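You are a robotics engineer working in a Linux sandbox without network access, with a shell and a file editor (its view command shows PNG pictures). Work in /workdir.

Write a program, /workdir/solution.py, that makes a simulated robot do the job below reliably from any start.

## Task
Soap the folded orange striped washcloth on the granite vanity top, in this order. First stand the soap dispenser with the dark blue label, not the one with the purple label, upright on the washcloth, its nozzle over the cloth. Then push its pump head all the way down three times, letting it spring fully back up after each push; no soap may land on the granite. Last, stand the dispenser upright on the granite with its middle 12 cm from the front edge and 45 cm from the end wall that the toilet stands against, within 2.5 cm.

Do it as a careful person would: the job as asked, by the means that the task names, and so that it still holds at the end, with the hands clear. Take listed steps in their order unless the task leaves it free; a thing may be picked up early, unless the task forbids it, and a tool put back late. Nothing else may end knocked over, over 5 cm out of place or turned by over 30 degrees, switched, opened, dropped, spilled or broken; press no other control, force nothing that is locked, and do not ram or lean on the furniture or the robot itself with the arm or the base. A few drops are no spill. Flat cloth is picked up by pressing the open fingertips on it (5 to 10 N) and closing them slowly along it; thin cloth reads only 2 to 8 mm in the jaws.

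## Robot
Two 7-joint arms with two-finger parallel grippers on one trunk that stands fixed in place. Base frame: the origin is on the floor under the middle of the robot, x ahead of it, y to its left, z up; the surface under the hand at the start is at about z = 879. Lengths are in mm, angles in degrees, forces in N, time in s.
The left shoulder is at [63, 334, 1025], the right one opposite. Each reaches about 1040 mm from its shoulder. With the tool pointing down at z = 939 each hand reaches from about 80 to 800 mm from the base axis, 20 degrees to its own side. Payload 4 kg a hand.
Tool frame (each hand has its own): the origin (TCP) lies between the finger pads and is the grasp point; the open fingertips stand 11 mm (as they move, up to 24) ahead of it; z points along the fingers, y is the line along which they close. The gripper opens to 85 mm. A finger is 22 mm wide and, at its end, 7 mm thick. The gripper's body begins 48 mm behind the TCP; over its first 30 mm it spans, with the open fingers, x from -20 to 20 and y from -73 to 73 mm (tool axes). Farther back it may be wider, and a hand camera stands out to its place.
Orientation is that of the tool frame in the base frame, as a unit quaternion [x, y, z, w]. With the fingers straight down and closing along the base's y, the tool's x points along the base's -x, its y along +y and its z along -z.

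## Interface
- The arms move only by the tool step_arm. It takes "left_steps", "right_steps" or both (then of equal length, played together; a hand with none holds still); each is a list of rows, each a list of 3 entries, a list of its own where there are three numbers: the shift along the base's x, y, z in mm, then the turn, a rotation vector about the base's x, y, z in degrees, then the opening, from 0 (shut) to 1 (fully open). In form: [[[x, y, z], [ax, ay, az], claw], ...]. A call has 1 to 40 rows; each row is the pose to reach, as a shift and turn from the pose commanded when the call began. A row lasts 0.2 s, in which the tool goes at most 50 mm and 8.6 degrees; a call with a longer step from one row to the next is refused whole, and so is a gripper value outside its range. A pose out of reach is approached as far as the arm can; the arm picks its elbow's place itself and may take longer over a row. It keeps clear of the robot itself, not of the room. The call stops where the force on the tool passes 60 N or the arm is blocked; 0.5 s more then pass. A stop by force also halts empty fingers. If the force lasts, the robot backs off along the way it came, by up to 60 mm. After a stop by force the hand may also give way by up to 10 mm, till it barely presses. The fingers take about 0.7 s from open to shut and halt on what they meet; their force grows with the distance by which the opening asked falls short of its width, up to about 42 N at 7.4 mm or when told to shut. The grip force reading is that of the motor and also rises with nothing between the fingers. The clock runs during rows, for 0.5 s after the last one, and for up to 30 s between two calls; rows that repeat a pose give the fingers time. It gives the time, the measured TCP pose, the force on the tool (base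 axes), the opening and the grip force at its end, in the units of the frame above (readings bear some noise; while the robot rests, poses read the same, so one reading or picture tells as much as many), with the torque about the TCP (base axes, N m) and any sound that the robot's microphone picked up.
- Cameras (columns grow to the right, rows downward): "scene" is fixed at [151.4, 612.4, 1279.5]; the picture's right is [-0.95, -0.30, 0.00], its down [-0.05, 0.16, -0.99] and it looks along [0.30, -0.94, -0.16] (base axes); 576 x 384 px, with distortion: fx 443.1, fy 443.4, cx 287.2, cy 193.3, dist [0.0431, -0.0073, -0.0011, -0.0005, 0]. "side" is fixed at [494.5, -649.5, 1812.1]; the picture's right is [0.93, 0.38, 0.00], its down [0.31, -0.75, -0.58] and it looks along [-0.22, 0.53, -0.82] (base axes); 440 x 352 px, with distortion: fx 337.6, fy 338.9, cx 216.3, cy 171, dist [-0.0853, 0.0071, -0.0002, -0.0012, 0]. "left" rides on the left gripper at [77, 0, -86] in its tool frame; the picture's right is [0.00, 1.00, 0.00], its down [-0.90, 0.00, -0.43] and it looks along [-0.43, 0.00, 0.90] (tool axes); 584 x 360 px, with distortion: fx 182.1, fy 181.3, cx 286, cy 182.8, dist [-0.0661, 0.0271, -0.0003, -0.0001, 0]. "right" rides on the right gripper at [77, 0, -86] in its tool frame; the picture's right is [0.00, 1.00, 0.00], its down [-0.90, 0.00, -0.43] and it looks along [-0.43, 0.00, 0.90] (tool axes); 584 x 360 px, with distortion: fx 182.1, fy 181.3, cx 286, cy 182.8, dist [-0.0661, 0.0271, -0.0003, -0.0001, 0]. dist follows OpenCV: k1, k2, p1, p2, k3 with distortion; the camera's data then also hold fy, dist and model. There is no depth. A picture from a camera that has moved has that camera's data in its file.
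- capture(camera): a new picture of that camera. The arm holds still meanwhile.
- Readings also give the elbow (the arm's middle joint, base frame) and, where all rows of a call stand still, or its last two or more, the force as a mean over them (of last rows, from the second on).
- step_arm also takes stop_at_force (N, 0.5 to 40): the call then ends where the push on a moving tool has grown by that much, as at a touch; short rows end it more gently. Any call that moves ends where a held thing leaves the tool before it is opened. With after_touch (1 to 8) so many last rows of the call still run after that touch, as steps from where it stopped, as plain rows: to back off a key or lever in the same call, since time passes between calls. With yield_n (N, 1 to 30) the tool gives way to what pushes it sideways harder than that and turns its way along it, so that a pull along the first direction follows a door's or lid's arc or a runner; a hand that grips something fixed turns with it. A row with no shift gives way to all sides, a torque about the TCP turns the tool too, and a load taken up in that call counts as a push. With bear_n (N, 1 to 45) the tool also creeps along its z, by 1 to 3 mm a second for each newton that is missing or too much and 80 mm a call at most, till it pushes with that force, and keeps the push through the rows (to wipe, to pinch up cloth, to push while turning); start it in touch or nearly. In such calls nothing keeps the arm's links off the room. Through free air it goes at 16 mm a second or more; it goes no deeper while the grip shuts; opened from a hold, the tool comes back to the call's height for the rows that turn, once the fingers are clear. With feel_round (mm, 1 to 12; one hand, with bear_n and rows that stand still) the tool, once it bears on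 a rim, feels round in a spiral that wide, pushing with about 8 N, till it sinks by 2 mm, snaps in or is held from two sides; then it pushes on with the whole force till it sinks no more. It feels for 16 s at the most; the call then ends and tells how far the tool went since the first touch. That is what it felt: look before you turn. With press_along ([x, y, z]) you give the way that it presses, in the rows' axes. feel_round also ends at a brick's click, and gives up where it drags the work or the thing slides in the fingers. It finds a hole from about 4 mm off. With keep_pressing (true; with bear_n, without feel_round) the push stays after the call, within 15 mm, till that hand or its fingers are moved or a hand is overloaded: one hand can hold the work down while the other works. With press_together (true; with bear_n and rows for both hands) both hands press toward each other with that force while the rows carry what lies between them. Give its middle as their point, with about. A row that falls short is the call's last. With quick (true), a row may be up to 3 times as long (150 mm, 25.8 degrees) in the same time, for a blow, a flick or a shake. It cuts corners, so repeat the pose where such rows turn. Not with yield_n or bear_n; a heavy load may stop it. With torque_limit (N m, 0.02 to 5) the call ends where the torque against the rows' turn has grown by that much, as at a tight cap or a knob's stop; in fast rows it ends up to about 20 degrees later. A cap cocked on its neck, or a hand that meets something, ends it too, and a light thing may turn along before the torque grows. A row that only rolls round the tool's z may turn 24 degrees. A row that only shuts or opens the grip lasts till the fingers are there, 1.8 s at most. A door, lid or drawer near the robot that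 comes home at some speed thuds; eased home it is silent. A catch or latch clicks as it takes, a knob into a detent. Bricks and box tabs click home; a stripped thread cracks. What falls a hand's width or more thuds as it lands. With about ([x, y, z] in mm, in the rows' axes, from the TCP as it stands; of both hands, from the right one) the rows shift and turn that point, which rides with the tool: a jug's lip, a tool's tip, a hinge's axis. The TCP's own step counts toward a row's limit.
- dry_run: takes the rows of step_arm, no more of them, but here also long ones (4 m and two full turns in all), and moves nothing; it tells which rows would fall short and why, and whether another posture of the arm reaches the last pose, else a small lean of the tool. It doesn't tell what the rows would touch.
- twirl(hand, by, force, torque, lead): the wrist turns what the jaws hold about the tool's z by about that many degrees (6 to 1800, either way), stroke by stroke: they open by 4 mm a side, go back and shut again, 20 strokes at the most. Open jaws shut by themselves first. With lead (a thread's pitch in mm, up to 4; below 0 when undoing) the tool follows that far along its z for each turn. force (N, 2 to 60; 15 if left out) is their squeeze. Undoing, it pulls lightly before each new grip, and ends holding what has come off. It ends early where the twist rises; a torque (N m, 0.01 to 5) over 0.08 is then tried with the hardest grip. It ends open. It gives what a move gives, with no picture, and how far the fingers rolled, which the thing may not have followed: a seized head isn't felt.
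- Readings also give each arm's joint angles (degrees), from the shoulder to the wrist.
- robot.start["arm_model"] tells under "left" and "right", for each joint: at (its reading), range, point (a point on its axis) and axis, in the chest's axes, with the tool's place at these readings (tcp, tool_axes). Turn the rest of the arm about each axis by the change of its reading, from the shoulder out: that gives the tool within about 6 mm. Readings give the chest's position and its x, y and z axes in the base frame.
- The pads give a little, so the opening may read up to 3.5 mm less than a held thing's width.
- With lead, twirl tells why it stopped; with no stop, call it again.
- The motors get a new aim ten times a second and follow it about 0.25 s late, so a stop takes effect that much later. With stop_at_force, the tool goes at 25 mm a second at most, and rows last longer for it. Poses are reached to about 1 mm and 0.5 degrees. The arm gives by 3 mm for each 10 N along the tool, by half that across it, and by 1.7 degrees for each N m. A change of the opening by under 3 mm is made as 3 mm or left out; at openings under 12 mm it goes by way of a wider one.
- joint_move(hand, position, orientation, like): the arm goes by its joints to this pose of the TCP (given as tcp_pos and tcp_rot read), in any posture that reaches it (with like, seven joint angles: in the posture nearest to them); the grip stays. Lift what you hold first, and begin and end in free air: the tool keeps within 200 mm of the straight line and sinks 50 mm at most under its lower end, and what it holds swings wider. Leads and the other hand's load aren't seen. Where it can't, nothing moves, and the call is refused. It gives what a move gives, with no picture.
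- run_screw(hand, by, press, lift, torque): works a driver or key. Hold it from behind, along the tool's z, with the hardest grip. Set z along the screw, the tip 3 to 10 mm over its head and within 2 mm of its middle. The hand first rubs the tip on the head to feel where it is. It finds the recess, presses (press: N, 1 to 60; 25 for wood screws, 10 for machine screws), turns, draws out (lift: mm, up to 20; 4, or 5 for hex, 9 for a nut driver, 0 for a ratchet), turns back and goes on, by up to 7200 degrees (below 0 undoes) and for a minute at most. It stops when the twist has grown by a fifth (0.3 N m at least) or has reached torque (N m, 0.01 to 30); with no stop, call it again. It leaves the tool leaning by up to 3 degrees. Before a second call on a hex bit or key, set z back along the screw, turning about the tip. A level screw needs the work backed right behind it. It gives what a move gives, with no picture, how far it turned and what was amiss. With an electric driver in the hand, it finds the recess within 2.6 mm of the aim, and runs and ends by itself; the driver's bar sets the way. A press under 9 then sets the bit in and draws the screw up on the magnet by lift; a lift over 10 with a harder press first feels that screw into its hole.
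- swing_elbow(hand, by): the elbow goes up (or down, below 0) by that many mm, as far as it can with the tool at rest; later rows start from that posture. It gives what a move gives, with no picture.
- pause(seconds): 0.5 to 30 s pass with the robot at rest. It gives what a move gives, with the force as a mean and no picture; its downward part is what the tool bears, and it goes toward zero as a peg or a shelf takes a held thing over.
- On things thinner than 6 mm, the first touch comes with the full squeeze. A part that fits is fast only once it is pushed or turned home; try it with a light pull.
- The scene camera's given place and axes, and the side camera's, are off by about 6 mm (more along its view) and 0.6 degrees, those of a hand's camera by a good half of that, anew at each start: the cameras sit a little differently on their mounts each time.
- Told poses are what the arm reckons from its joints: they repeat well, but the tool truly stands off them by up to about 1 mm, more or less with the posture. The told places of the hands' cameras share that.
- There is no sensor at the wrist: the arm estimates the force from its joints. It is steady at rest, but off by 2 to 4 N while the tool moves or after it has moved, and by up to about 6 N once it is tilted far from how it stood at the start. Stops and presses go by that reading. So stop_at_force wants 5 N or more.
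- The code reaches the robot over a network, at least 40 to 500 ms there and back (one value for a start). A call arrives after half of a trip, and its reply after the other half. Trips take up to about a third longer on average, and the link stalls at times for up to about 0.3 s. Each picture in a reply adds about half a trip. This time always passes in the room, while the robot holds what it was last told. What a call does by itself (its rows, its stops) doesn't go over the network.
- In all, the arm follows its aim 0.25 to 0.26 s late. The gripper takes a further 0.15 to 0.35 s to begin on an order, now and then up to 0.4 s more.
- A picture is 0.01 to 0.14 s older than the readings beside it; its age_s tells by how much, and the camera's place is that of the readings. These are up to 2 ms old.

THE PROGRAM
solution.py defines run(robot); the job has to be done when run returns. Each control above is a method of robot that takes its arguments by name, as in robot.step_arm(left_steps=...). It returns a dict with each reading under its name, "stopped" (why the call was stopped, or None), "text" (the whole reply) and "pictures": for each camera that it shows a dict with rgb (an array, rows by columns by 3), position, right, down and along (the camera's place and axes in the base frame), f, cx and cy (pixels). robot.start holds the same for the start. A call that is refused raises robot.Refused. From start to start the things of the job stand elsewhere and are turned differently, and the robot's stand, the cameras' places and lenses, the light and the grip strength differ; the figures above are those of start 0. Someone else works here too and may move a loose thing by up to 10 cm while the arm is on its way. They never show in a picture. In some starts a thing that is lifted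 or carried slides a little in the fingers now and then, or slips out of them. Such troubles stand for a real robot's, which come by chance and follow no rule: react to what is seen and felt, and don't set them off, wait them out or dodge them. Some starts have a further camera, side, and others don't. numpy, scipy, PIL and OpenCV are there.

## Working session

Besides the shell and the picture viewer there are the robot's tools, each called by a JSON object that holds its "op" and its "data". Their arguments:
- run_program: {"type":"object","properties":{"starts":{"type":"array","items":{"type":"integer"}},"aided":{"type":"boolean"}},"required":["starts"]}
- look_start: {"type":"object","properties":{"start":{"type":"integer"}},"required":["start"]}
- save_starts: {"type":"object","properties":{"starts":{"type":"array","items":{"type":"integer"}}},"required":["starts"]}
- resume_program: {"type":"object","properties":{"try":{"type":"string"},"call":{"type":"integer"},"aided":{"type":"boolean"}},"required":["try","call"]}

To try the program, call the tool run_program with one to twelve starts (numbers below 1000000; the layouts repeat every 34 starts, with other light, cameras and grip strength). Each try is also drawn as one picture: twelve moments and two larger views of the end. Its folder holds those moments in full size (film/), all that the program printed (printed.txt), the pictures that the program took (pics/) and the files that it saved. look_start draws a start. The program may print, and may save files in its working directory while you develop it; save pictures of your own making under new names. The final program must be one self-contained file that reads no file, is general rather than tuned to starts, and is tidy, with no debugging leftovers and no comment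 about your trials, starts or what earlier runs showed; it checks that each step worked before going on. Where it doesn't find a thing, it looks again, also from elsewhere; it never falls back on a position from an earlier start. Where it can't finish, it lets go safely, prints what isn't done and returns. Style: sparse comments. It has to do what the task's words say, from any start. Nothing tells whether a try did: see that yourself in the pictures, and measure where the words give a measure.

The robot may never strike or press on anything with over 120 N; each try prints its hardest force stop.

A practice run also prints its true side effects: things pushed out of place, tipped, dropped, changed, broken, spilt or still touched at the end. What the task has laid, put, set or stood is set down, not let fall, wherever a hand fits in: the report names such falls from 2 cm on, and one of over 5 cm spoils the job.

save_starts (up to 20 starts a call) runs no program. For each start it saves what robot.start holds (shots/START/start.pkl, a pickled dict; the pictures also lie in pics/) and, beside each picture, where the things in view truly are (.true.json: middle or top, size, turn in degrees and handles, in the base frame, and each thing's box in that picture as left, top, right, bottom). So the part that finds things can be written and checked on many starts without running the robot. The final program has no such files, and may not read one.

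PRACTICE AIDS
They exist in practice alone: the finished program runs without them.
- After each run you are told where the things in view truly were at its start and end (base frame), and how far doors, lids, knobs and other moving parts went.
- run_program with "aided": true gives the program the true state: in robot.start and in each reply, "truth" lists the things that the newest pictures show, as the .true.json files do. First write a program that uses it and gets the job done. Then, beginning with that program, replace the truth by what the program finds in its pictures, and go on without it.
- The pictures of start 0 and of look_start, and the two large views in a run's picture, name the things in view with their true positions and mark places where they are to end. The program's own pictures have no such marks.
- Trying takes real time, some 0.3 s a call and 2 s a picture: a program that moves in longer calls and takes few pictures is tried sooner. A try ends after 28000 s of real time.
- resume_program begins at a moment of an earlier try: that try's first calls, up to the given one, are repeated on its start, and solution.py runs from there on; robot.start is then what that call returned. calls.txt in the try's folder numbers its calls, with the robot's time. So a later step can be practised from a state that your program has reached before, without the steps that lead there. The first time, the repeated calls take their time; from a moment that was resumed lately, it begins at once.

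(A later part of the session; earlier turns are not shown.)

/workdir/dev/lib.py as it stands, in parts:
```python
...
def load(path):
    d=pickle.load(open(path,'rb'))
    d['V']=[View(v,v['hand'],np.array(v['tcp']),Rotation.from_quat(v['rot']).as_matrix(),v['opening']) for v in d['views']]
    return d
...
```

{"op": "run_program", "data": {"starts": [4080,4081,4082,4083,4084,4085]}}

```text
start 4080: the program ran to its end; ended at 174 s after 127 calls; force stops 0; side effects: none; picture: runs/054_start4080/film.png
truly, at the start (base frame, mm): blue soap bottle middle [429.0, 40.0, 961.0], turned -145.0 degrees; orange washcloth middle [335.0, -123.0, 890.0], its own corners [[425.0, -21.0, 882.0], [409.0, -18.0, 887.0], [409.0, -15.0, 893.0], [426.0, -37.0, 897.0]], 27% lying open; blue soap pump middle [424.0, 46.0, 1072.0], slid to -0.0 (shut 0.0, open 13.0); vanity top top [390.0, -380.0, 879.0], turned 180.0 degrees; lilac soap pump middle [684.0, 29.0, 1044.0], slid to -0.0 (shut 0.0, open 13.0); mini hair clip jaw middle [465.0, -42.0, 884.0], turned to -0.0 degrees (shut 0.0, open 55.0); tall plastic cup middle [615.0, -76.0, 963.0], turned -125.0 degrees; mini hair clip jaw middle [500.0, -90.0, 884.0], turned to -0.0 degrees (shut 0.0, open 55.0); cold faucet handle middle [677.0, 212.0, 944.0], turned to 0.0 degrees (shut 0.0, open 75.0)
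truly, at the end (base frame, mm): blue soap bottle middle [349.0, -350.0, 961.0], turned -156.0 degrees; orange washcloth middle [335.0, -123.0, 890.0], its own corners [[425.0, -21.0, 882.0], [409.0, -18.0, 887.0], [409.0, -15.0, 893.0], [426.0, -38.0, 897.0]], 27% lying open; blue soap pump middle [346.0, -343.0, 1072.0], slid to -0.0 (shut 0.0, open 13.0); vanity top top [390.0, -380.0, 879.0], turned 180.0 degrees; paper towel roll middle [534.0, -564.0, 1023.0], turned 180.0 degrees; paper towel stand middle [534.0, -564.0, 1040.0], turned -145.0 degrees; lilac soap pump middle [684.0, 29.0, 1044.0], slid to -0.0 (shut 0.0, open 13.0); mini hair clip jaw middle [465.0, -42.0, 884.0], turned to -0.0 degrees (shut 0.0, open 55.0); cold faucet handle middle [677.0, 212.0, 944.0], turned to 0.0 degrees (shut 0.0, open 75.0)
truly, parts that move: blue soap pump slides from 0 (shut) to 13 (open) mm: -0 at the start, -0 to 13 on the way, -0 at the end; lilac soap pump slides from 0 (shut) to 13 (open) mm: -0 at the start, -0 to -0 on the way, -0 at the end; mini hair clip jaw turns from 0 (shut) to 55 (open) degrees: -0 at the start, -0 to -0 on the way, -0 at the end; mini hair clip jaw turns from 0 (shut) to 55 (open) degrees: -0 at the start, -0 to -0 on the way, -0 at the end; cold faucet handle turns from 0 (shut) to 75 (open) degrees: 0 at the start, 0 to 0 on the way, 0 at the end; bathroom spray trigger turns from 0 (shut) to 22 (open) degrees: -0 at the start, -0 to -0 on the way, -0 at the end; hot faucet handle turns from 0 (shut) to 75 (open) degrees: 0 at the start, 0 to 0 on the way, 0 at the end; sink drain lift rod slides from 0 (shut) to 24 (open) mm: -0 at the start, -0 to -0 on the way, -0 at the end
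Done: the cloth is soaped and the dispenser stands at its place.

start 4081: the program ran to its end; ended at 151 s after 128 calls; force stops 0; side effects: none; picture: runs/054_start4081/film.png
truly, at the start (base frame, mm): blue soap bottle middle [458.0, 87.0, 961.0], turned -145.0 degrees; orange washcloth middle [335.0, -73.0, 890.0], its own corners [[425.0, 29.0, 882.0], [409.0, 32.0, 887.0], [409.0, 35.0, 893.0], [426.0, 13.0, 897.0]], 27% lying open; blue soap pump middle [454.0, 93.0, 1072.0], slid to -0.0 (shut 0.0, open 13.0); vanity top top [390.0, -330.0, 879.0], turned 180.0 degrees; lilac soap pump middle [684.0, 79.0, 1044.0], slid to -0.0 (shut 0.0, open 13.0); tall plastic cup middle [615.0, -26.0, 963.0], turned -125.0 degrees
truly, at the end (base frame, mm): blue soap bottle middle [351.0, -300.0, 961.0], turned -144.0 degrees; orange washcloth middle [335.0, -73.0, 890.0], its own corners [[425.0, 29.0, 882.0], [409.0, 32.0, 887.0], [409.0, 35.0, 893.0], [426.0, 12.0, 897.0]], 27% lying open; blue soap pump middle [347.0, -294.0, 1072.0], slid to -0.0 (shut 0.0, open 13.0); vanity top top [390.0, -330.0, 879.0], turned 180.0 degrees; paper towel roll middle [534.0, -514.0, 1023.0], turned 180.0 degrees; paper towel stand middle [534.0, -514.0, 1040.0], turned -145.0 degrees; lilac soap pump middle [684.0, 79.0, 1044.0], slid to -0.0 (shut 0.0, open 13.0); mini hair clip jaw middle [465.0, 8.0, 884.0], turned to -0.0 degrees (shut 0.0, open 55.0); cold faucet handle middle [677.0, 262.0, 944.0], turned to 0.0 degrees (shut 0.0, open 75.0)
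truly, parts that move: blue soap pump slides from 0 (shut) to 13 (open) mm: -0 at the start, -0 to 13 on the way, -0 at the end; lilac soap pump slides from 0 (shut) to 13 (open) mm: -0 at the start, -0 to -0 on the way, -0 at the end; cold faucet handle turns from 0 (shut) to 75 (open) degrees: 0 at the start, 0 to 0 on the way, 0 at the end; bathroom spray trigger turns from 0 (shut) to 22 (open) degrees: -0 at the start, -0 to -0 on the way, -0 at the end; hot faucet handle turns from 0 (shut) to 75 (open) degrees: 0 at the start, 0 to 0 on the way, 0 at the end; sink drain lift rod slides from 0 (shut) to 24 (open) mm: -0 at the start, -0 to -0 on the way, -0 at the end; wipes tub lid turns from 0 (shut) to 120 (open) degrees: -0 at the start, -0 to -0 on the way, -0 at the end; glass spray trigger turns from 0 (shut) to 22 (open) degrees: -0 at the start, -0 to -0 on the way, -0 at the end
Done: the cloth is soaped and the dispenser stands at its place.

start 4082: the program ran to its end; ended at 190 s after 143 calls; force stops 0; side effects: none; picture: runs/054_start4082/film.png
truly, at the start (base frame, mm): blue soap bottle middle [633.0, 210.0, 961.0], turned -144.0 degrees; orange washcloth middle [335.0, -73.0, 890.0], its own corners [[425.0, 29.0, 882.0], [409.0, 32.0, 887.0], [409.0, 35.0, 893.0], [426.0, 13.0, 897.0]], 27% lying open; blue soap pump middle [628.0, 217.0, 1072.0], slid to -0.0 (shut 0.0, open 13.0); vanity top top [390.0, -330.0, 879.0], turned 180.0 degrees; lilac soap pump middle [684.0, 79.0, 1044.0], slid to -0.0 (shut 0.0, open 13.0); mini hair clip jaw middle [500.0, -40.0, 884.0], turned to -0.0 degrees (shut 0.0, open 55.0); tall plastic cup middle [615.0, -26.0, 963.0], turned -125.0 degrees
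truly, at the end (base frame, mm): blue soap bottle middle [351.0, -301.0, 961.0], turned -150.0 degrees; orange washcloth middle [335.0, -73.0, 890.0], its own corners [[425.0, 29.0, 882.0], [409.0, 32.0, 887.0], [409.0, 35.0, 893.0], [425.0, 12.0, 897.0]], 27% lying open; blue soap pump middle [347.0, -294.0, 1072.0], slid to -0.0 (shut 0.0, open 13.0); vanity top top [390.0, -330.0, 879.0], turned 180.0 degrees; paper towel roll middle [534.0, -514.0, 1023.0], turned 180.0 degrees; paper towel stand middle [534.0, -514.0, 1040.0], turned -145.0 degrees; lilac soap pump middle [684.0, 79.0, 1044.0], slid to -0.0 (shut 0.0, open 13.0)
truly, parts that move: blue soap pump slides from 0 (shut) to 13 (open) mm: -0 at the start, -0 to 13 on the way, -0 at the end; lilac soap pump slides from 0 (shut) to 13 (open) mm: -0 at the start, -0 to -0 on the way, -0 at the end; mini hair clip jaw turns from 0 (shut) to 55 (open) degrees: -0 at the start, -0 to -0 on the way, -0 at the end; cold faucet handle turns from 0 (shut) to 75 (open) degrees: -0 at the start, -0 to -0 on the way, -0 at the end; bathroom spray trigger turns from 0 (shut) to 22 (open) degrees: -0 at the start, -0 to -0 on the way, -0 at the end; hot faucet handle turns from 0 (shut) to 75 (open) degrees: 0 at the start, 0 to 0 on the way, 0 at the end; sink drain lift rod slides from 0 (shut) to 24 (open) mm: -0 at the start, -0 to -0 on the way, -0 at the end; bathroom outlet reset button slides from 0 (shut) to 3 (open) mm: -0 at the start, -0 to -0 on the way, -0 at the end
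Done: the cloth is soaped and the dispenser stands at its place.

start 4083: the program ran to its end; ended at 195 s after 132 calls; force stops 0; side effects: none; picture: runs/054_start4083/film.png
truly, at the start (base frame, mm): blue soap bottle middle [770.0, 251.0, 961.0], turned -100.0 degrees; orange washcloth middle [783.0, 44.0, 890.0], its own corners [[775.0, 179.0, 882.0], [762.0, 171.0, 887.0], [759.0, 173.0, 893.0], [787.0, 169.0, 897.0]], 27% lying open; blue soap pump middle [762.0, 252.0, 1072.0], slid to -0.0 (shut 0.0, open 13.0); vanity top top [1004.0, -99.0, 879.0], turned -135.0 degrees
truly, at the end (base frame, mm): blue soap bottle middle [953.0, -103.0, 961.0], turned -175.0 degrees; orange washcloth middle [783.0, 44.0, 890.0], its own corners [[775.0, 179.0, 882.0], [761.0, 171.0, 887.0], [759.0, 172.0, 893.0], [787.0, 168.0, 897.0]], 27% lying open; blue soap pump middle [952.0, -95.0, 1072.0], slid to -0.0 (shut 0.0, open 13.0); vanity top top [1004.0, -99.0, 879.0], turned -135.0 degrees; lilac soap pump middle [923.0, 398.0, 1044.0], slid to -0.0 (shut 0.0, open 13.0); cold faucet handle middle [789.0, 523.0, 944.0], turned to 0.0 degrees (shut 0.0, open 75.0); paper towel roll middle [1236.0, -127.0, 1023.0], turned -135.0 degrees; tall plastic cup middle [948.0, 275.0, 963.0], turned -80.0 degrees; sink drain lift rod middle [766.0, 590.0, 951.0], slid to -0.0 (shut 0.0, open 24.0); lilac soap bottle middle [931.0, 399.0, 947.0], turned -85.0 degrees; hot faucet handle middle [698.0, 613.0, 944.0], turned to 0.0 degrees (shut 0.0, open 75.0); paper towel stand middle [1236.0, -127.0, 1040.0], turned -100.0 degrees
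truly, parts that move: blue soap pump slides from 0 (shut) to 13 (open) mm: -0 at the start, -0 to 13 on the way, -0 at the end; bathroom spray trigger turns from 0 (shut) to 22 (open) degrees: -0 at the start, -0 to -0 on the way, -0 at the end; hot faucet handle turns from 0 (shut) to 75 (open) degrees: 0 at the start, 0 to 0 on the way, 0 at the end; glass spray trigger turns from 0 (shut) to 22 (open) degrees: -0 at the start, -0 to -0 on the way, -0 at the end; wipes tub lid turns from 0 (shut) to 120 (open) degrees: -0 at the start, -0 to -0 on the way, -0 at the end; cold faucet handle turns from 0 (shut) to 75 (open) degrees: 0 at the start, 0 to 0 on the way, 0 at the end; sink drain lift rod slides from 0 (shut) to 24 (open) mm: -0 at the start, -0 to -0 on the way, -0 at the end; lilac soap pump slides from 0 (shut) to 13 (open) mm: -0 at the start, -0 to -0 on the way, -0 at the end
Done: the cloth is soaped and the dispenser stands at its place.

start 4084: the program ran to its end; ended at 171 s after 142 calls; force stops 0; side effects: none; picture: runs/054_start4084/film.png
truly, at the start (base frame, mm): blue soap bottle middle [682.0, 176.0, 961.0], turned -145.0 degrees; orange washcloth middle [335.0, -73.0, 890.0], its own corners [[425.0, 29.0, 882.0], [409.0, 32.0, 887.0], [409.0, 35.0, 893.0], [426.0, 13.0, 897.0]], 27% lying open; blue soap pump middle [678.0, 181.0, 1072.0], slid to -0.0 (shut 0.0, open 13.0); vanity top top [390.0, -330.0, 879.0], turned 180.0 degrees; wipes tub lid middle [457.0, 727.0, 1094.0], turned to -0.0 degrees (shut 0.0, open 120.0); bathroom spray trigger middle [544.0, 618.0, 1087.0], turned to -0.0 degrees (shut 0.0, open 22.0); wipes tub middle [458.0, 727.0, 984.0], turned -80.0 degrees; bathroom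 spray middle [563.0, 650.0, 1009.0], turned -30.0 degrees; glass spray trigger middle [662.0, 664.0, 1115.0], turned to -0.0 degrees (shut 0.0, open 22.0); tall plastic cup middle [615.0, -26.0, 963.0], turned -125.0 degrees; lilac soap pump middle [684.0, 79.0, 1044.0], slid to -0.0 (shut 0.0, open 13.0)
truly, at the end (base frame, mm): blue soap bottle middle [351.0, -301.0, 961.0], turned -153.0 degrees; orange washcloth middle [335.0, -73.0, 890.0], its own corners [[425.0, 29.0, 882.0], [409.0, 32.0, 887.0], [409.0, 35.0, 893.0], [426.0, 12.0, 897.0]], 27% lying open; blue soap pump middle [347.0, -294.0, 1072.0], slid to -0.0 (shut 0.0, open 13.0); vanity top top [390.0, -330.0, 879.0], turned 180.0 degrees; paper towel roll middle [534.0, -514.0, 1023.0], turned 180.0 degrees; paper towel stand middle [534.0, -514.0, 1040.0], turned -145.0 degrees; lilac soap pump middle [684.0, 79.0, 1044.0], slid to -0.0 (shut 0.0, open 13.0); cold faucet handle middle [677.0, 262.0, 944.0], turned to 0.1 degrees (shut 0.0, open 75.0)
truly, parts that move: blue soap pump slides from 0 (shut) to 13 (open) mm: -0 at the start, -0 to 13 on the way, -0 at the end; wipes tub lid turns from 0 (shut) to 120 (open) degrees: -0 at the start, -0 to -0 on the way, -0 at the end; bathroom spray trigger turns from 0 (shut) to 22 (open) degrees: -0 at the start, -0 to -0 on the way, -0 at the end; glass spray trigger turns from 0 (shut) to 22 (open) degrees: -0 at the start, -0 to -0 on the way, -0 at the end; lilac soap pump slides from 0 (shut) to 13 (open) mm: -0 at the start, -0 to -0 on the way, -0 at the end; cold faucet handle turns from 0 (shut) to 75 (open) degrees: 0.1 at the start, 0.1 to 0.1 on the way, 0.1 at the end; hot faucet handle turns from 0 (shut) to 75 (open) degrees: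 0 at the start, 0 to 0 on the way, 0 at the end; sink drain lift rod slides from 0 (shut) to 24 (open) mm: -0 at the start, -0 to -0 on the way, -0 at the end
Done: the cloth is soaped and the dispenser stands at its place.

start 4085: the program ran to its end; ended at 258 s after 164 calls; force stops 0; side effects: none; picture: runs/054_start4085/film.png
truly, at the start (base frame, mm): blue soap bottle middle [634.0, 217.0, 961.0], turned -143.0 degrees; orange washcloth middle [335.0, -73.0, 890.0], its own corners [[425.0, 29.0, 882.0], [409.0, 32.0, 887.0], [409.0, 35.0, 893.0], [426.0, 13.0, 897.0]], 27% lying open; blue soap pump middle [629.0, 223.0, 1072.0], slid to -0.0 (shut 0.0, open 13.0); vanity top top [390.0, -330.0, 879.0], turned 180.0 degrees; tall plastic cup middle [615.0, -26.0, 963.0], turned -125.0 degrees; lilac soap pump middle [684.0, 79.0, 1044.0], slid to -0.0 (shut 0.0, open 13.0)
truly, at the end (base frame, mm): blue soap bottle middle [352.0, -296.0, 961.0], turned -163.0 degrees; orange washcloth middle [335.0, -73.0, 890.0], its own corners [[425.0, 29.0, 882.0], [409.0, 32.0, 887.0], [409.0, 35.0, 893.0], [426.0, 12.0, 897.0]], 27% lying open; blue soap pump middle [350.0, -289.0, 1072.0], slid to -0.0 (shut 0.0, open 13.0); vanity top top [390.0, -330.0, 879.0], turned 180.0 degrees; paper towel roll middle [534.0, -514.0, 1023.0], turned 180.0 degrees; paper towel stand middle [534.0, -514.0, 1040.0], turned -145.0 degrees; lilac soap pump middle [684.0, 79.0, 1044.0], slid to -0.0 (shut 0.0, open 13.0); cold faucet handle middle [677.0, 262.0, 944.0], turned to -0.0 degrees (shut 0.0, open 75.0)
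truly, parts that move: blue soap pump slides from 0 (shut) to 13 (open) mm: -0 at the start, -0 to 13 on the way, -0 at the end; lilac soap pump slides from 0 (shut) to 13 (open) mm: -0 at the start, -0 to -0 on the way, -0 at the end; cold faucet handle turns from 0 (shut) to 75 (open) degrees: -0 at the start, -0 to -0 on the way, -0 at the end; bathroom spray trigger turns from 0 (shut) to 22 (open) degrees: -0 at the start, -0 to -0 on the way, -0 at the end; hot faucet handle turns from 0 (shut) to 75 (open) degrees: 0 at the start, 0 to 0 on the way, 0 at the end; sink drain lift rod slides from 0 (shut) to 24 (open) mm: -0 at the start, -0 to -0 on the way, -0 at the end; bathroom outlet reset button slides from 0 (shut) to 3 (open) mm: -0 at the start, -0 to -0 on the way, -0 at the end; bathroom outlet test button slides from 0 (shut) to 3 (open) mm: -0 at the start, -0 to -0 on the way, -0 at the end
Trying again: the dispenser slipped in the fingers.
Done: the cloth is soaped and the dispenser stands at its place.
```

```bash
cd /workdir && md5sum solution.py dev/final_v5.py && ls runs | tail -7 && cat runs/054_start4085/printed.txt
```

```text
69da646065c3984833db0bcbbd0d2f40  solution.py
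69da646065c3984833db0bcbbd0d2f40  dev/final_v5.py
053_start1022
054_start4080
054_start4081
054_start4082
054_start4083
054_start4084
054_start4085
Trying again: the dispenser slipped in the fingers.
Done: the cloth is soaped and the dispenser stands at its place.
```

View /workdir/runs/054_start4085/film.png

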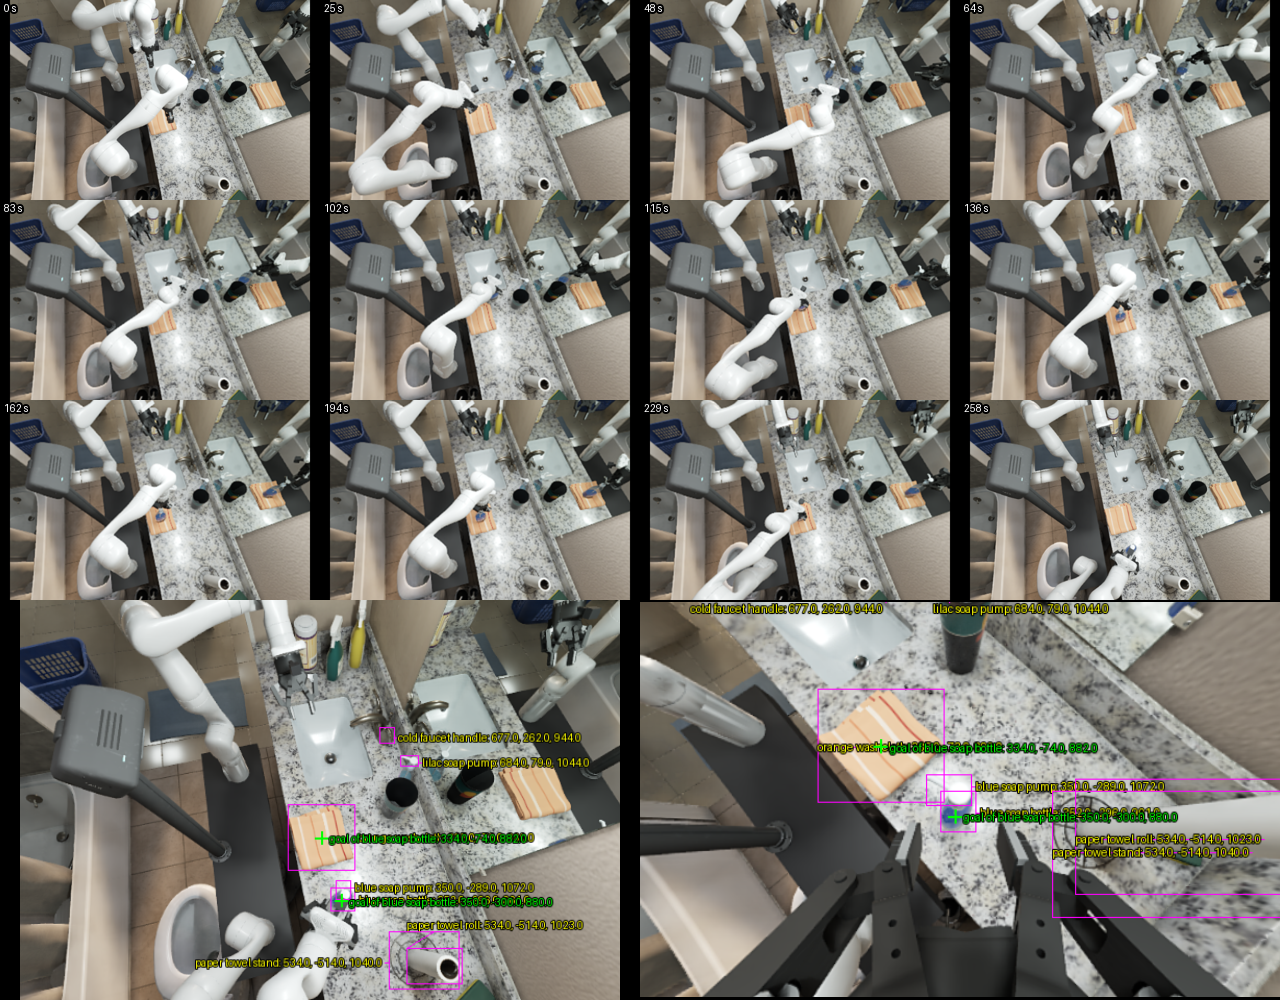

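```bash
cd /workdir && python3 - <<'E'
import glob, json, numpy as np, cv2
fs=sorted(glob.glob('runs/054_start4085/pics/*_right.png'))
T=[]
for f in fs[5:21]:
    j=json.load(open(f[:-4]+'.json')); im=cv2.imread(f)[90:290,206:366].copy()
    cv2.putText(im,f.split('/')[-1][:3]+' z%d'%j['position'][2],(2,12),0,0.45,(0,0,255),1); T.append(im)
cv2.imwrite('/tmp/sl.png',np.vstack([np.hstack(T[:8]),np.hstack(T[8:16])]))
E
```

```text
(no output)
```

View /tmp/sl.png

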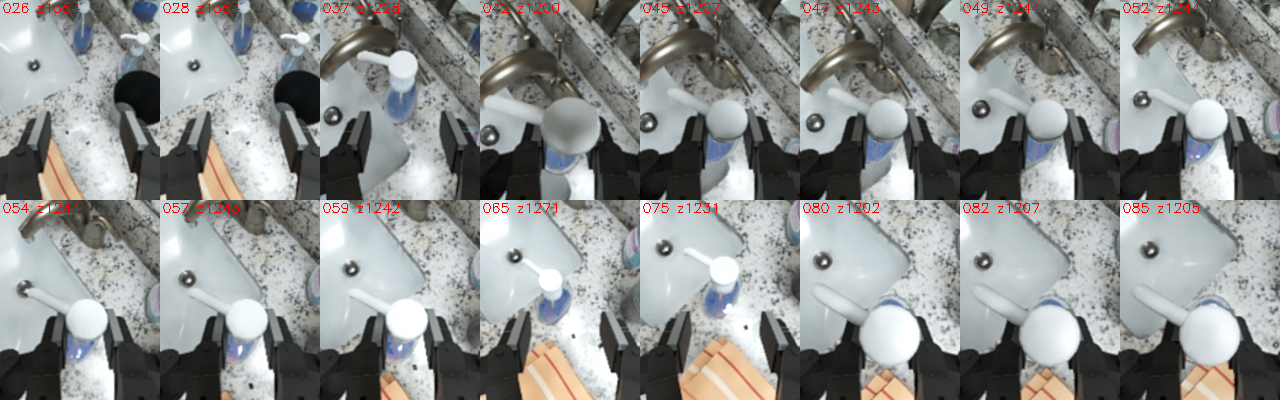

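{"op": "run_program", "data": {"starts": [4086,4087,4088,4089,4117,4118]}}

```text
start 4086: the program ran to its end; ended at 203 s after 142 calls; force stops 0; side effects: none; picture: runs/055_start4086/film.png
truly, at the start (base frame, mm): blue soap bottle middle [633.0, 169.0, 961.0], turned -145.0 degrees; orange washcloth middle [335.0, -123.0, 890.0], its own corners [[425.0, -21.0, 882.0], [409.0, -18.0, 887.0], [409.0, -15.0, 893.0], [426.0, -37.0, 897.0]], 27% lying open; blue soap pump middle [629.0, 175.0, 1072.0], slid to -0.0 (shut 0.0, open 13.0); vanity top top [390.0, -380.0, 879.0], turned 180.0 degrees; tall plastic cup middle [615.0, -76.0, 963.0], turned -125.0 degrees; lilac soap pump middle [684.0, 29.0, 1044.0], slid to -0.0 (shut 0.0, open 13.0)
truly, at the end (base frame, mm): blue soap bottle middle [352.0, -351.0, 961.0], turned -143.0 degrees; orange washcloth middle [335.0, -123.0, 890.0], its own corners [[425.0, -21.0, 882.0], [409.0, -18.0, 887.0], [409.0, -15.0, 893.0], [425.0, -38.0, 897.0]], 27% lying open; blue soap pump middle [347.0, -345.0, 1072.0], slid to -0.0 (shut 0.0, open 13.0); vanity top top [390.0, -380.0, 879.0], turned 180.0 degrees; paper towel roll middle [534.0, -564.0, 1023.0], turned 180.0 degrees; paper towel stand middle [534.0, -564.0, 1040.0], turned -145.0 degrees; lilac soap pump middle [684.0, 29.0, 1044.0], slid to -0.0 (shut 0.0, open 13.0)
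truly, parts that move: blue soap pump slides from 0 (shut) to 13 (open) mm: -0 at the start, -0 to 13 on the way, -0 at the end; lilac soap pump slides from 0 (shut) to 13 (open) mm: -0 at the start, -0 to -0 on the way, -0 at the end; bathroom spray trigger turns from 0 (shut) to 22 (open) degrees: -0 at the start, -0 to -0 on the way, -0 at the end; hot faucet handle turns from 0 (shut) to 75 (open) degrees: 0 at the start, 0 to 0 on the way, 0 at the end; cold faucet handle turns from 0 (shut) to 75 (open) degrees: 0 at the start, 0 to 0 on the way, -0 at the end; sink drain lift rod slides from 0 (shut) to 24 (open) mm: -0 at the start, -0 to -0 on the way, -0 at the end; glass spray trigger turns from 0 (shut) to 22 (open) degrees: -0 at the start, -0 to -0 on the way, -0 at the end; wipes tub lid turns from 0 (shut) to 120 (open) degrees: -0 at the start, -0 to -0 on the way, -0 at the end
Done: the cloth is soaped and the dispenser stands at its place.

start 4087: the program ran to its end; ended at 177 s after 139 calls; force stops 0; side effects: none; picture: runs/055_start4087/film.png
truly, at the start (base frame, mm): blue soap bottle middle [652.0, 115.0, 961.0], turned -145.0 degrees; orange washcloth middle [335.0, -123.0, 890.0], its own corners [[425.0, -21.0, 882.0], [409.0, -18.0, 887.0], [409.0, -15.0, 893.0], [426.0, -37.0, 897.0]], 27% lying open; blue soap pump middle [648.0, 121.0, 1072.0], slid to -0.0 (shut 0.0, open 13.0); vanity top top [390.0, -380.0, 879.0], turned 180.0 degrees; lilac soap pump middle [684.0, 29.0, 1044.0], slid to -0.0 (shut 0.0, open 13.0); tall plastic cup middle [615.0, -76.0, 963.0], turned -125.0 degrees
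truly, at the end (base frame, mm): blue soap bottle middle [351.0, -352.0, 961.0], turned -156.0 degrees; orange washcloth middle [335.0, -123.0, 890.0], its own corners [[425.0, -21.0, 882.0], [409.0, -18.0, 887.0], [409.0, -15.0, 893.0], [426.0, -38.0, 897.0]], 27% lying open; blue soap pump middle [348.0, -345.0, 1072.0], slid to -0.0 (shut 0.0, open 13.0); vanity top top [390.0, -380.0, 879.0], turned 180.0 degrees; paper towel roll middle [534.0, -564.0, 1023.0], turned 180.0 degrees; paper towel stand middle [534.0, -564.0, 1040.0], turned -145.0 degrees; bathroom outlet test button middle [306.0, -793.0, 1146.0], slid to -0.0 (shut 0.0, open 3.0); bathroom outlet reset button middle [289.0, -793.0, 1146.0], slid to -0.0 (shut 0.0, open 3.0); lilac soap pump middle [684.0, 29.0, 1044.0], slid to -0.0 (shut 0.0, open 13.0); cold faucet handle middle [677.0, 212.0, 944.0], turned to 0.0 degrees (shut 0.0, open 75.0)
truly, parts that move: blue soap pump slides from 0 (shut) to 13 (open) mm: -0 at the start, -0 to 13 on the way, -0 at the end; lilac soap pump slides from 0 (shut) to 13 (open) mm: -0 at the start, -0 to -0 on the way, -0 at the end; bathroom spray trigger turns from 0 (shut) to 22 (open) degrees: -0 at the start, -0 to -0 on the way, -0 at the end; hot faucet handle turns from 0 (shut) to 75 (open) degrees: 0 at the start, 0 to 0 on the way, 0 at the end; cold faucet handle turns from 0 (shut) to 75 (open) degrees: 0 at the start, 0 to 0 on the way, 0 at the end; sink drain lift rod slides from 0 (shut) to 24 (open) mm: -0 at the start, -0 to -0 on the way, -0 at the end; glass spray trigger turns from 0 (shut) to 22 (open) degrees: -0 at the start, -0 to -0 on the way, -0 at the end; wipes tub lid turns from 0 (shut) to 120 (open) degrees: -0 at the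 start, -0 to -0 on the way, -0 at the end
Done: the cloth is soaped and the dispenser stands at its place.

start 4088: the program ran to its end; ended at 194 s after 140 calls; force stops 0; side effects: none; picture: runs/055_start4088/film.png
truly, at the start (base frame, mm): blue soap bottle middle [702.0, 115.0, 961.0], turned -145.0 degrees; orange washcloth middle [385.0, -123.0, 890.0], its own corners [[475.0, -21.0, 882.0], [459.0, -18.0, 887.0], [459.0, -15.0, 893.0], [476.0, -37.0, 897.0]], 27% lying open; blue soap pump middle [698.0, 121.0, 1072.0], slid to -0.0 (shut 0.0, open 13.0); vanity top top [440.0, -380.0, 879.0], turned 180.0 degrees; wipes tub lid middle [507.0, 677.0, 1094.0], turned to -0.0 degrees (shut 0.0, open 120.0); bathroom spray trigger middle [594.0, 567.0, 1087.0], turned to -0.0 degrees (shut 0.0, open 22.0); wipes tub middle [508.0, 677.0, 984.0], turned -80.0 degrees; bathroom spray middle [613.0, 600.0, 1009.0], turned -30.0 degrees; glass spray trigger middle [712.0, 614.0, 1115.0], turned to -0.0 degrees (shut 0.0, open 22.0)
truly, at the end (base frame, mm): blue soap bottle middle [401.0, -349.0, 961.0], turned -163.0 degrees; orange washcloth middle [385.0, -123.0, 890.0], its own corners [[475.0, -21.0, 882.0], [459.0, -18.0, 887.0], [459.0, -15.0, 893.0], [476.0, -38.0, 897.0]], 27% lying open; blue soap pump middle [399.0, -341.0, 1072.0], slid to -0.0 (shut 0.0, open 13.0); vanity top top [440.0, -380.0, 879.0], turned 180.0 degrees; paper towel roll middle [584.0, -564.0, 1023.0], turned 180.0 degrees; paper towel stand middle [584.0, -564.0, 1040.0], turned -145.0 degrees; lilac soap pump middle [734.0, 29.0, 1044.0], slid to -0.0 (shut 0.0, open 13.0); cold faucet handle middle [727.0, 212.0, 944.0], turned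 to 0.0 degrees (shut 0.0, open 75.0)
truly, parts that move: blue soap pump slides from 0 (shut) to 13 (open) mm: -0 at the start, -0 to 13 on the way, -0 at the end; wipes tub lid turns from 0 (shut) to 120 (open) degrees: -0 at the start, -0 to -0 on the way, -0 at the end; bathroom spray trigger turns from 0 (shut) to 22 (open) degrees: -0 at the start, -0 to -0 on the way, -0 at the end; glass spray trigger turns from 0 (shut) to 22 (open) degrees: -0 at the start, -0 to -0 on the way, -0 at the end; hot faucet handle turns from 0 (shut) to 75 (open) degrees: 0 at the start, 0 to 0 on the way, 0 at the end; cold faucet handle turns from 0 (shut) to 75 (open) degrees: 0 at the start, 0 to 0 on the way, 0 at the end; sink drain lift rod slides from 0 (shut) to 24 (open) mm: -0 at the start, -0 to -0 on the way, -0 at the end; lilac soap pump slides from 0 (shut) to 13 (open) mm: -0 at the start, -0 to -0 on the way, -0 at the end
Done: the cloth is soaped and the dispenser stands at its place.

start 4089: the program ran to its end; ended at 161 s after 140 calls; force stops 0; side effects: none; picture: runs/055_start4089/film.png
truly, at the start (base frame, mm): blue soap bottle middle [652.0, 165.0, 961.0], turned -145.0 degrees; orange washcloth middle [335.0, -73.0, 890.0], its own corners [[425.0, 29.0, 882.0], [409.0, 32.0, 887.0], [409.0, 35.0, 893.0], [426.0, 13.0, 897.0]], 27% lying open; blue soap pump middle [648.0, 171.0, 1072.0], slid to -0.0 (shut 0.0, open 13.0); vanity top top [390.0, -330.0, 879.0], turned 180.0 degrees; wipes tub lid middle [457.0, 727.0, 1094.0], turned to -0.0 degrees (shut 0.0, open 120.0); bathroom spray trigger middle [544.0, 618.0, 1087.0], turned to -0.0 degrees (shut 0.0, open 22.0); wipes tub middle [458.0, 727.0,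 984.0], turned -80.0 degrees; bathroom spray middle [563.0, 650.0, 1009.0], turned -30.0 degrees; glass spray trigger middle [662.0, 664.0, 1115.0], turned to -0.0 degrees (shut 0.0, open 22.0); tall plastic cup middle [615.0, -26.0, 963.0], turned -125.0 degrees; paper towel roll middle [534.0, -514.0, 1023.0], turned 180.0 degrees
truly, at the end (base frame, mm): blue soap bottle middle [352.0, -300.0, 961.0], turned -159.0 degrees; orange washcloth middle [335.0, -73.0, 890.0], its own corners [[425.0, 29.0, 882.0], [409.0, 32.0, 887.0], [409.0, 35.0, 893.0], [426.0, 12.0, 897.0]], 27% lying open; blue soap pump middle [350.0, -293.0, 1072.0], slid to -0.0 (shut 0.0, open 13.0); vanity top top [390.0, -330.0, 879.0], turned 180.0 degrees; paper towel roll middle [534.0, -514.0, 1023.0], turned 180.0 degrees; paper towel stand middle [534.0, -514.0, 1040.0], turned -145.0 degrees; lilac soap pump middle [684.0, 79.0, 1044.0], slid to -0.0 (shut 0.0, open 13.0); cold faucet handle middle [677.0, 262.0, 944.0], turned to 0.0 degrees (shut 0.0, open 75.0)
truly, parts that move: blue soap pump slides from 0 (shut) to 13 (open) mm: -0 at the start, -0 to 13 on the way, -0 at the end; wipes tub lid turns from 0 (shut) to 120 (open) degrees: -0 at the start, -0 to -0 on the way, -0 at the end; bathroom spray trigger turns from 0 (shut) to 22 (open) degrees: -0 at the start, -0 to -0 on the way, -0 at the end; glass spray trigger turns from 0 (shut) to 22 (open) degrees: -0 at the start, -0 to -0 on the way, -0 at the end; lilac soap pump slides from 0 (shut) to 13 (open) mm: -0 at the start, -0 to -0 on the way, -0 at the end; cold faucet handle turns from 0 (shut) to 75 (open) degrees: 0 at the start, 0 to 0 on the way, 0 at the end; hot faucet handle turns from 0 (shut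) to 75 (open) degrees: 0 at the start, 0 to 0 on the way, 0 at the end; sink drain lift rod slides from 0 (shut) to 24 (open) mm: -0 at the start, -0 to -0 on the way, -0 at the end
Done: the cloth is soaped and the dispenser stands at its place.

start 4117: the program ran to its end; ended at 186 s after 134 calls; force stops 0; side effects: none; picture: runs/055_start4117/film.png
truly, at the start (base frame, mm): blue soap bottle middle [770.0, 251.0, 961.0], turned -100.0 degrees; orange washcloth middle [783.0, 44.0, 890.0], its own corners [[775.0, 180.0, 882.0], [761.0, 171.0, 887.0], [759.0, 173.0, 893.0], [787.0, 169.0, 897.0]], 27% lying open; blue soap pump middle [762.0, 253.0, 1072.0], slid to -0.0 (shut 0.0, open 13.0); vanity top top [1004.0, -99.0, 879.0], turned -135.0 degrees
truly, at the end (base frame, mm): blue soap bottle middle [957.0, -108.0, 961.0], turned -165.0 degrees; orange washcloth middle [783.0, 44.0, 890.0], its own corners [[775.0, 180.0, 882.0], [761.0, 171.0, 887.0], [759.0, 173.0, 893.0], [787.0, 168.0, 897.0]], 27% lying open; blue soap pump middle [955.0, -101.0, 1072.0], slid to -0.0 (shut 0.0, open 13.0); vanity top top [1004.0, -99.0, 879.0], turned -135.0 degrees; lilac soap pump middle [923.0, 398.0, 1044.0], slid to -0.0 (shut 0.0, open 13.0); cold faucet handle middle [788.0, 523.0, 944.0], turned to 0.0 degrees (shut 0.0, open 75.0); paper towel roll middle [1236.0, -127.0, 1023.0], turned -135.0 degrees; tall plastic cup middle [948.0, 275.0, 963.0], turned -80.0 degrees; sink drain lift rod middle [766.0, 591.0, 951.0], slid to -0.0 (shut 0.0, open 24.0); lilac soap bottle middle [930.0, 399.0, 947.0], turned -85.0 degrees; hot faucet handle middle [698.0, 613.0, 944.0], turned to 0.0 degrees (shut 0.0, open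 75.0); paper towel stand middle [1236.0, -127.0, 1040.0], turned -100.0 degrees
truly, parts that move: blue soap pump slides from 0 (shut) to 13 (open) mm: -0 at the start, -0 to 13 on the way, -0 at the end; bathroom spray trigger turns from 0 (shut) to 22 (open) degrees: -0 at the start, -0 to -0 on the way, -0 at the end; wipes tub lid turns from 0 (shut) to 120 (open) degrees: -0 at the start, -0 to -0 on the way, -0 at the end; hot faucet handle turns from 0 (shut) to 75 (open) degrees: 0 at the start, 0 to 0 on the way, 0 at the end; glass spray trigger turns from 0 (shut) to 22 (open) degrees: -0 at the start, -0 to -0 on the way, -0 at the end; cold faucet handle turns from 0 (shut) to 75 (open) degrees: 0 at the start, 0 to 0 on the way, 0 at the end; sink drain lift rod slides from 0 (shut) to 24 (open) mm: -0 at the start, -0 to -0 on the way, -0 at the end; lilac soap pump slides from 0 (shut) to 13 (open) mm: -0 at the start, -0 to -0 on the way, -0 at the end
Done: the cloth is soaped and the dispenser stands at its place.

start 4118: the program ran to its end; ended at 192 s after 143 calls; force stops 0; side effects: none; picture: runs/055_start4118/film.png
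truly, at the start (base frame, mm): blue soap bottle middle [682.0, 176.0, 961.0], turned -145.0 degrees; orange washcloth middle [335.0, -73.0, 890.0], its own corners [[425.0, 29.0, 882.0], [409.0, 32.0, 887.0], [409.0, 35.0, 893.0], [426.0, 13.0, 897.0]], 27% lying open; blue soap pump middle [678.0, 181.0, 1072.0], slid to -0.0 (shut 0.0, open 13.0); vanity top top [390.0, -330.0, 879.0], turned 180.0 degrees; wipes tub lid middle [457.0, 727.0, 1094.0], turned to -0.0 degrees (shut 0.0, open 120.0); bathroom spray trigger middle [544.0, 618.0, 1087.0], turned to -0.0 degrees (shut 0.0, open 22.0); wipes tub middle [458.0, 727.0, 984.0], turned -80.0 degrees; bathroom spray middle [563.0, 650.0, 1009.0], turned -30.0 degrees; glass spray trigger middle [662.0, 664.0, 1115.0], turned to -0.0 degrees (shut 0.0, open 22.0); tall plastic cup middle [615.0, -26.0, 963.0], turned -125.0 degrees; lilac soap pump middle [684.0, 79.0, 1044.0], slid to -0.0 (shut 0.0, open 13.0)
truly, at the end (base frame, mm): blue soap bottle middle [350.0, -302.0, 961.0], turned -148.0 degrees; orange washcloth middle [335.0, -73.0, 890.0], its own corners [[425.0, 29.0, 882.0], [409.0, 32.0, 887.0], [409.0, 35.0, 893.0], [426.0, 12.0, 897.0]], 27% lying open; blue soap pump middle [345.0, -296.0, 1072.0], slid to -0.0 (shut 0.0, open 13.0); vanity top top [390.0, -330.0, 879.0], turned 180.0 degrees; paper towel roll middle [534.0, -514.0, 1023.0], turned 180.0 degrees; paper towel stand middle [534.0, -514.0, 1040.0], turned -145.0 degrees; lilac soap pump middle [684.0, 79.0, 1044.0], slid to -0.0 (shut 0.0, open 13.0); cold faucet handle middle [677.0, 262.0, 944.0], turned to 0.1 degrees (shut 0.0, open 75.0)
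truly, parts that move: blue soap pump slides from 0 (shut) to 13 (open) mm: -0 at the start, -0 to 13 on the way, -0 at the end; wipes tub lid turns from 0 (shut) to 120 (open) degrees: -0 at the start, -0 to -0 on the way, -0 at the end; bathroom spray trigger turns from 0 (shut) to 22 (open) degrees: -0 at the start, -0 to -0 on the way, -0 at the end; glass spray trigger turns from 0 (shut) to 22 (open) degrees: -0 at the start, -0 to -0 on the way, -0 at the end; lilac soap pump slides from 0 (shut) to 13 (open) mm: -0 at the start, -0 to -0 on the way, -0 at the end; cold faucet handle turns from 0 (shut) to 75 (open) degrees: 0.1 at the start, 0.1 to 0.1 on the way, 0.1 at the end; hot faucet handle turns from 0 (shut) to 75 (open) degrees: 0 at the start, 0 to 0 on the way, 0 at the end; sink drain lift rod slides from 0 (shut) to 24 (open) mm: -0 at the start, -0 to -0 on the way, -0 at the end
Done: the cloth is soaped and the dispenser stands at its place.
```

{"op": "run_program", "data": {"starts": [2078,1022], "aided": true}}

```text
start 2078: the program ran to its end; ended at 181 s after 137 calls; force stops 0; side effects: none; picture: runs/056_start2078/film.png
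truly, at the start (base frame, mm): blue soap bottle middle [682.0, 176.0, 961.0], turned -145.0 degrees; orange washcloth middle [335.0, -73.0, 890.0], its own corners [[425.0, 29.0, 882.0], [409.0, 32.0, 887.0], [409.0, 35.0, 893.0], [426.0, 13.0, 897.0]], 27% lying open; blue soap pump middle [678.0, 181.0, 1072.0], slid to -0.0 (shut 0.0, open 13.0); vanity top top [390.0, -330.0, 879.0], turned 180.0 degrees; wipes tub lid middle [457.0, 727.0, 1094.0], turned to -0.0 degrees (shut 0.0, open 120.0); bathroom spray trigger middle [544.0, 618.0, 1087.0], turned to -0.0 degrees (shut 0.0, open 22.0); wipes tub middle [458.0, 727.0, 984.0], turned -80.0 degrees; bathroom spray middle [563.0, 650.0, 1009.0], turned -30.0 degrees; glass spray trigger middle [662.0, 664.0, 1115.0], turned to -0.0 degrees (shut 0.0, open 22.0); tall plastic cup middle [615.0, -26.0, 963.0], turned -125.0 degrees
truly, at the end (base frame, mm): blue soap bottle middle [349.0, -296.0, 961.0], turned -147.0 degrees; orange washcloth middle [335.0, -73.0, 890.0], its own corners [[425.0, 29.0, 882.0], [409.0, 32.0, 887.0], [409.0, 35.0, 893.0], [426.0, 12.0, 897.0]], 27% lying open; blue soap pump middle [345.0, -290.0, 1072.0], slid to -0.0 (shut 0.0, open 13.0); vanity top top [390.0, -330.0, 879.0], turned 180.0 degrees; paper towel roll middle [534.0, -514.0, 1023.0], turned 180.0 degrees; paper towel stand middle [534.0, -514.0, 1040.0], turned -145.0 degrees; bathroom outlet test button middle [306.0, -743.0, 1146.0], slid to -0.0 (shut 0.0, open 3.0); bathroom outlet reset button middle [289.0, -743.0, 1146.0], slid to -0.0 (shut 0.0, open 3.0); lilac soap pump middle [684.0, 79.0, 1044.0], slid to -0.0 (shut 0.0, open 13.0); cold faucet handle middle [677.0, 262.0, 944.0], turned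 to 0.1 degrees (shut 0.0, open 75.0)
truly, parts that move: blue soap pump slides from 0 (shut) to 13 (open) mm: -0 at the start, -0 to 13 on the way, -0 at the end; wipes tub lid turns from 0 (shut) to 120 (open) degrees: -0 at the start, -0 to -0 on the way, -0 at the end; bathroom spray trigger turns from 0 (shut) to 22 (open) degrees: -0 at the start, -0 to -0 on the way, -0 at the end; glass spray trigger turns from 0 (shut) to 22 (open) degrees: -0 at the start, -0 to -0 on the way, -0 at the end; lilac soap pump slides from 0 (shut) to 13 (open) mm: -0 at the start, -0 to -0 on the way, -0 at the end; cold faucet handle turns from 0 (shut) to 75 (open) degrees: 0.1 at the start, 0.1 to 0.1 on the way, 0.1 at the end; hot faucet handle turns from 0 (shut) to 75 (open) degrees: 0 at the start, 0 to 0 on the way, 0 at the end; sink drain lift rod slides from 0 (shut) to 24 (open) mm: -0 at the start, -0 to -0 on the way, -0 at the end
Done: the cloth is soaped and the dispenser stands at its place.

start 1022: the program ran to its end; ended at 228 s after 140 calls; force stops 0; side effects: none; picture: runs/056_start1022/film.png
truly, at the start (base frame, mm): blue soap bottle middle [633.0, 210.0, 961.0], turned -144.0 degrees; orange washcloth middle [335.0, -73.0, 890.0], its own corners [[425.0, 29.0, 882.0], [409.0, 32.0, 887.0], [409.0, 35.0, 893.0], [426.0, 13.0, 897.0]], 27% lying open; blue soap pump middle [628.0, 217.0, 1072.0], slid to -0.0 (shut 0.0, open 13.0); vanity top top [390.0, -330.0, 879.0], turned 180.0 degrees; tall plastic cup middle [615.0, -26.0, 963.0], turned -125.0 degrees; lilac soap pump middle [684.0, 79.0, 1044.0], slid to -0.0 (shut 0.0, open 13.0)
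truly, at the end (base frame, mm): blue soap bottle middle [351.0, -301.0, 961.0], turned -145.0 degrees; orange washcloth middle [335.0, -73.0, 890.0], its own corners [[425.0, 29.0, 882.0], [409.0, 32.0, 887.0], [409.0, 35.0, 893.0], [425.0, 12.0, 897.0]], 27% lying open; blue soap pump middle [347.0, -295.0, 1072.0], slid to -0.0 (shut 0.0, open 13.0); vanity top top [390.0, -330.0, 879.0], turned 180.0 degrees; paper towel roll middle [534.0, -514.0, 1023.0], turned 180.0 degrees; paper towel stand middle [534.0, -514.0, 1040.0], turned -145.0 degrees; lilac soap pump middle [684.0, 79.0, 1044.0], slid to -0.0 (shut 0.0, open 13.0)
truly, parts that move: blue soap pump slides from 0 (shut) to 13 (open) mm: -0 at the start, -0 to 13 on the way, -0 at the end; lilac soap pump slides from 0 (shut) to 13 (open) mm: -0 at the start, -0 to -0 on the way, -0 at the end; cold faucet handle turns from 0 (shut) to 75 (open) degrees: -0 at the start, -0 to -0 on the way, -0 at the end; bathroom spray trigger turns from 0 (shut) to 22 (open) degrees: -0 at the start, -0 to -0 on the way, -0 at the end; hot faucet handle turns from 0 (shut) to 75 (open) degrees: 0 at the start, 0 to 0 on the way, 0 at the end; sink drain lift rod slides from 0 (shut) to 24 (open) mm: -0 at the start, -0 to -0 on the way, -0 at the end; bathroom outlet reset button slides from 0 (shut) to 3 (open) mm: -0 at the start, -0 to -0 on the way, -0 at the end; bathroom outlet test button slides from 0 (shut) to 3 (open) mm: -0 at the start, -0 to -0 on the way, -0 at the end
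Done: the cloth is soaped and the dispenser stands at its place.
```

```bash
cd /workdir && for r in runs/054_* runs/055_*; do echo "$(basename $r) strokes $(grep -c pause $r/calls.txt) retries $(grep -c Trying $r/printed.txt)"; done; md5sum solution.py dev/final_v5.py; grep -nE "truth|open\(|pickle|/workdir|note\(" solution.py; grep -n "^ *#" solution.py
```

```text
054_start4080 strokes 3 retries 0
054_start4081 strokes 3 retries 0
054_start4082 strokes 3 retries 0
054_start4083 strokes 3 retries 0
054_start4084 strokes 3 retries 0
054_start4085 strokes 3 retries 1
055_start4086 strokes 3 retries 0
055_start4087 strokes 3 retries 0
055_start4088 strokes 3 retries 0
055_start4089 strokes 3 retries 0
055_start4117 strokes 3 retries 0
055_start4118 strokes 3 retries 0
69da646065c3984833db0bcbbd0d2f40  solution.py
69da646065c3984833db0bcbbd0d2f40  dev/final_v5.py
17:# What the task asks.
21:# Sizes of the things; the dispenser's heights count from its foot.
27:# How the hands work; heights count from the top.
105:        # Where its red is burnt out, orange looks yellow or white.
357:        # The walls at the top's ends may look orange too, but have no granite round them.
364:    # Things in front can only hide orange, so it takes orange in a new place to show that the cloth has moved.
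453:        # Glare on the granite can drown the head's rim, so a faint fit will do where the head is expected.
463:        # Over the strip along the front edge, it is the floor behind that looks dark.
642:            # Fingers near the level can get caught between collar and nozzle if the dispenser slides.
657:    # Thin parts, such as a tap's lever, may reach out unseen from the nearest dark thing.
713:    # Looking
842:    # Moving the dispenser
917:                # It hangs by its head, where a touch firm enough to be felt could work the pump: go by sight.
984:    # Pumping
1011:            # A far-stretched arm gives so much that it only presses harder in one unbroken push.
```

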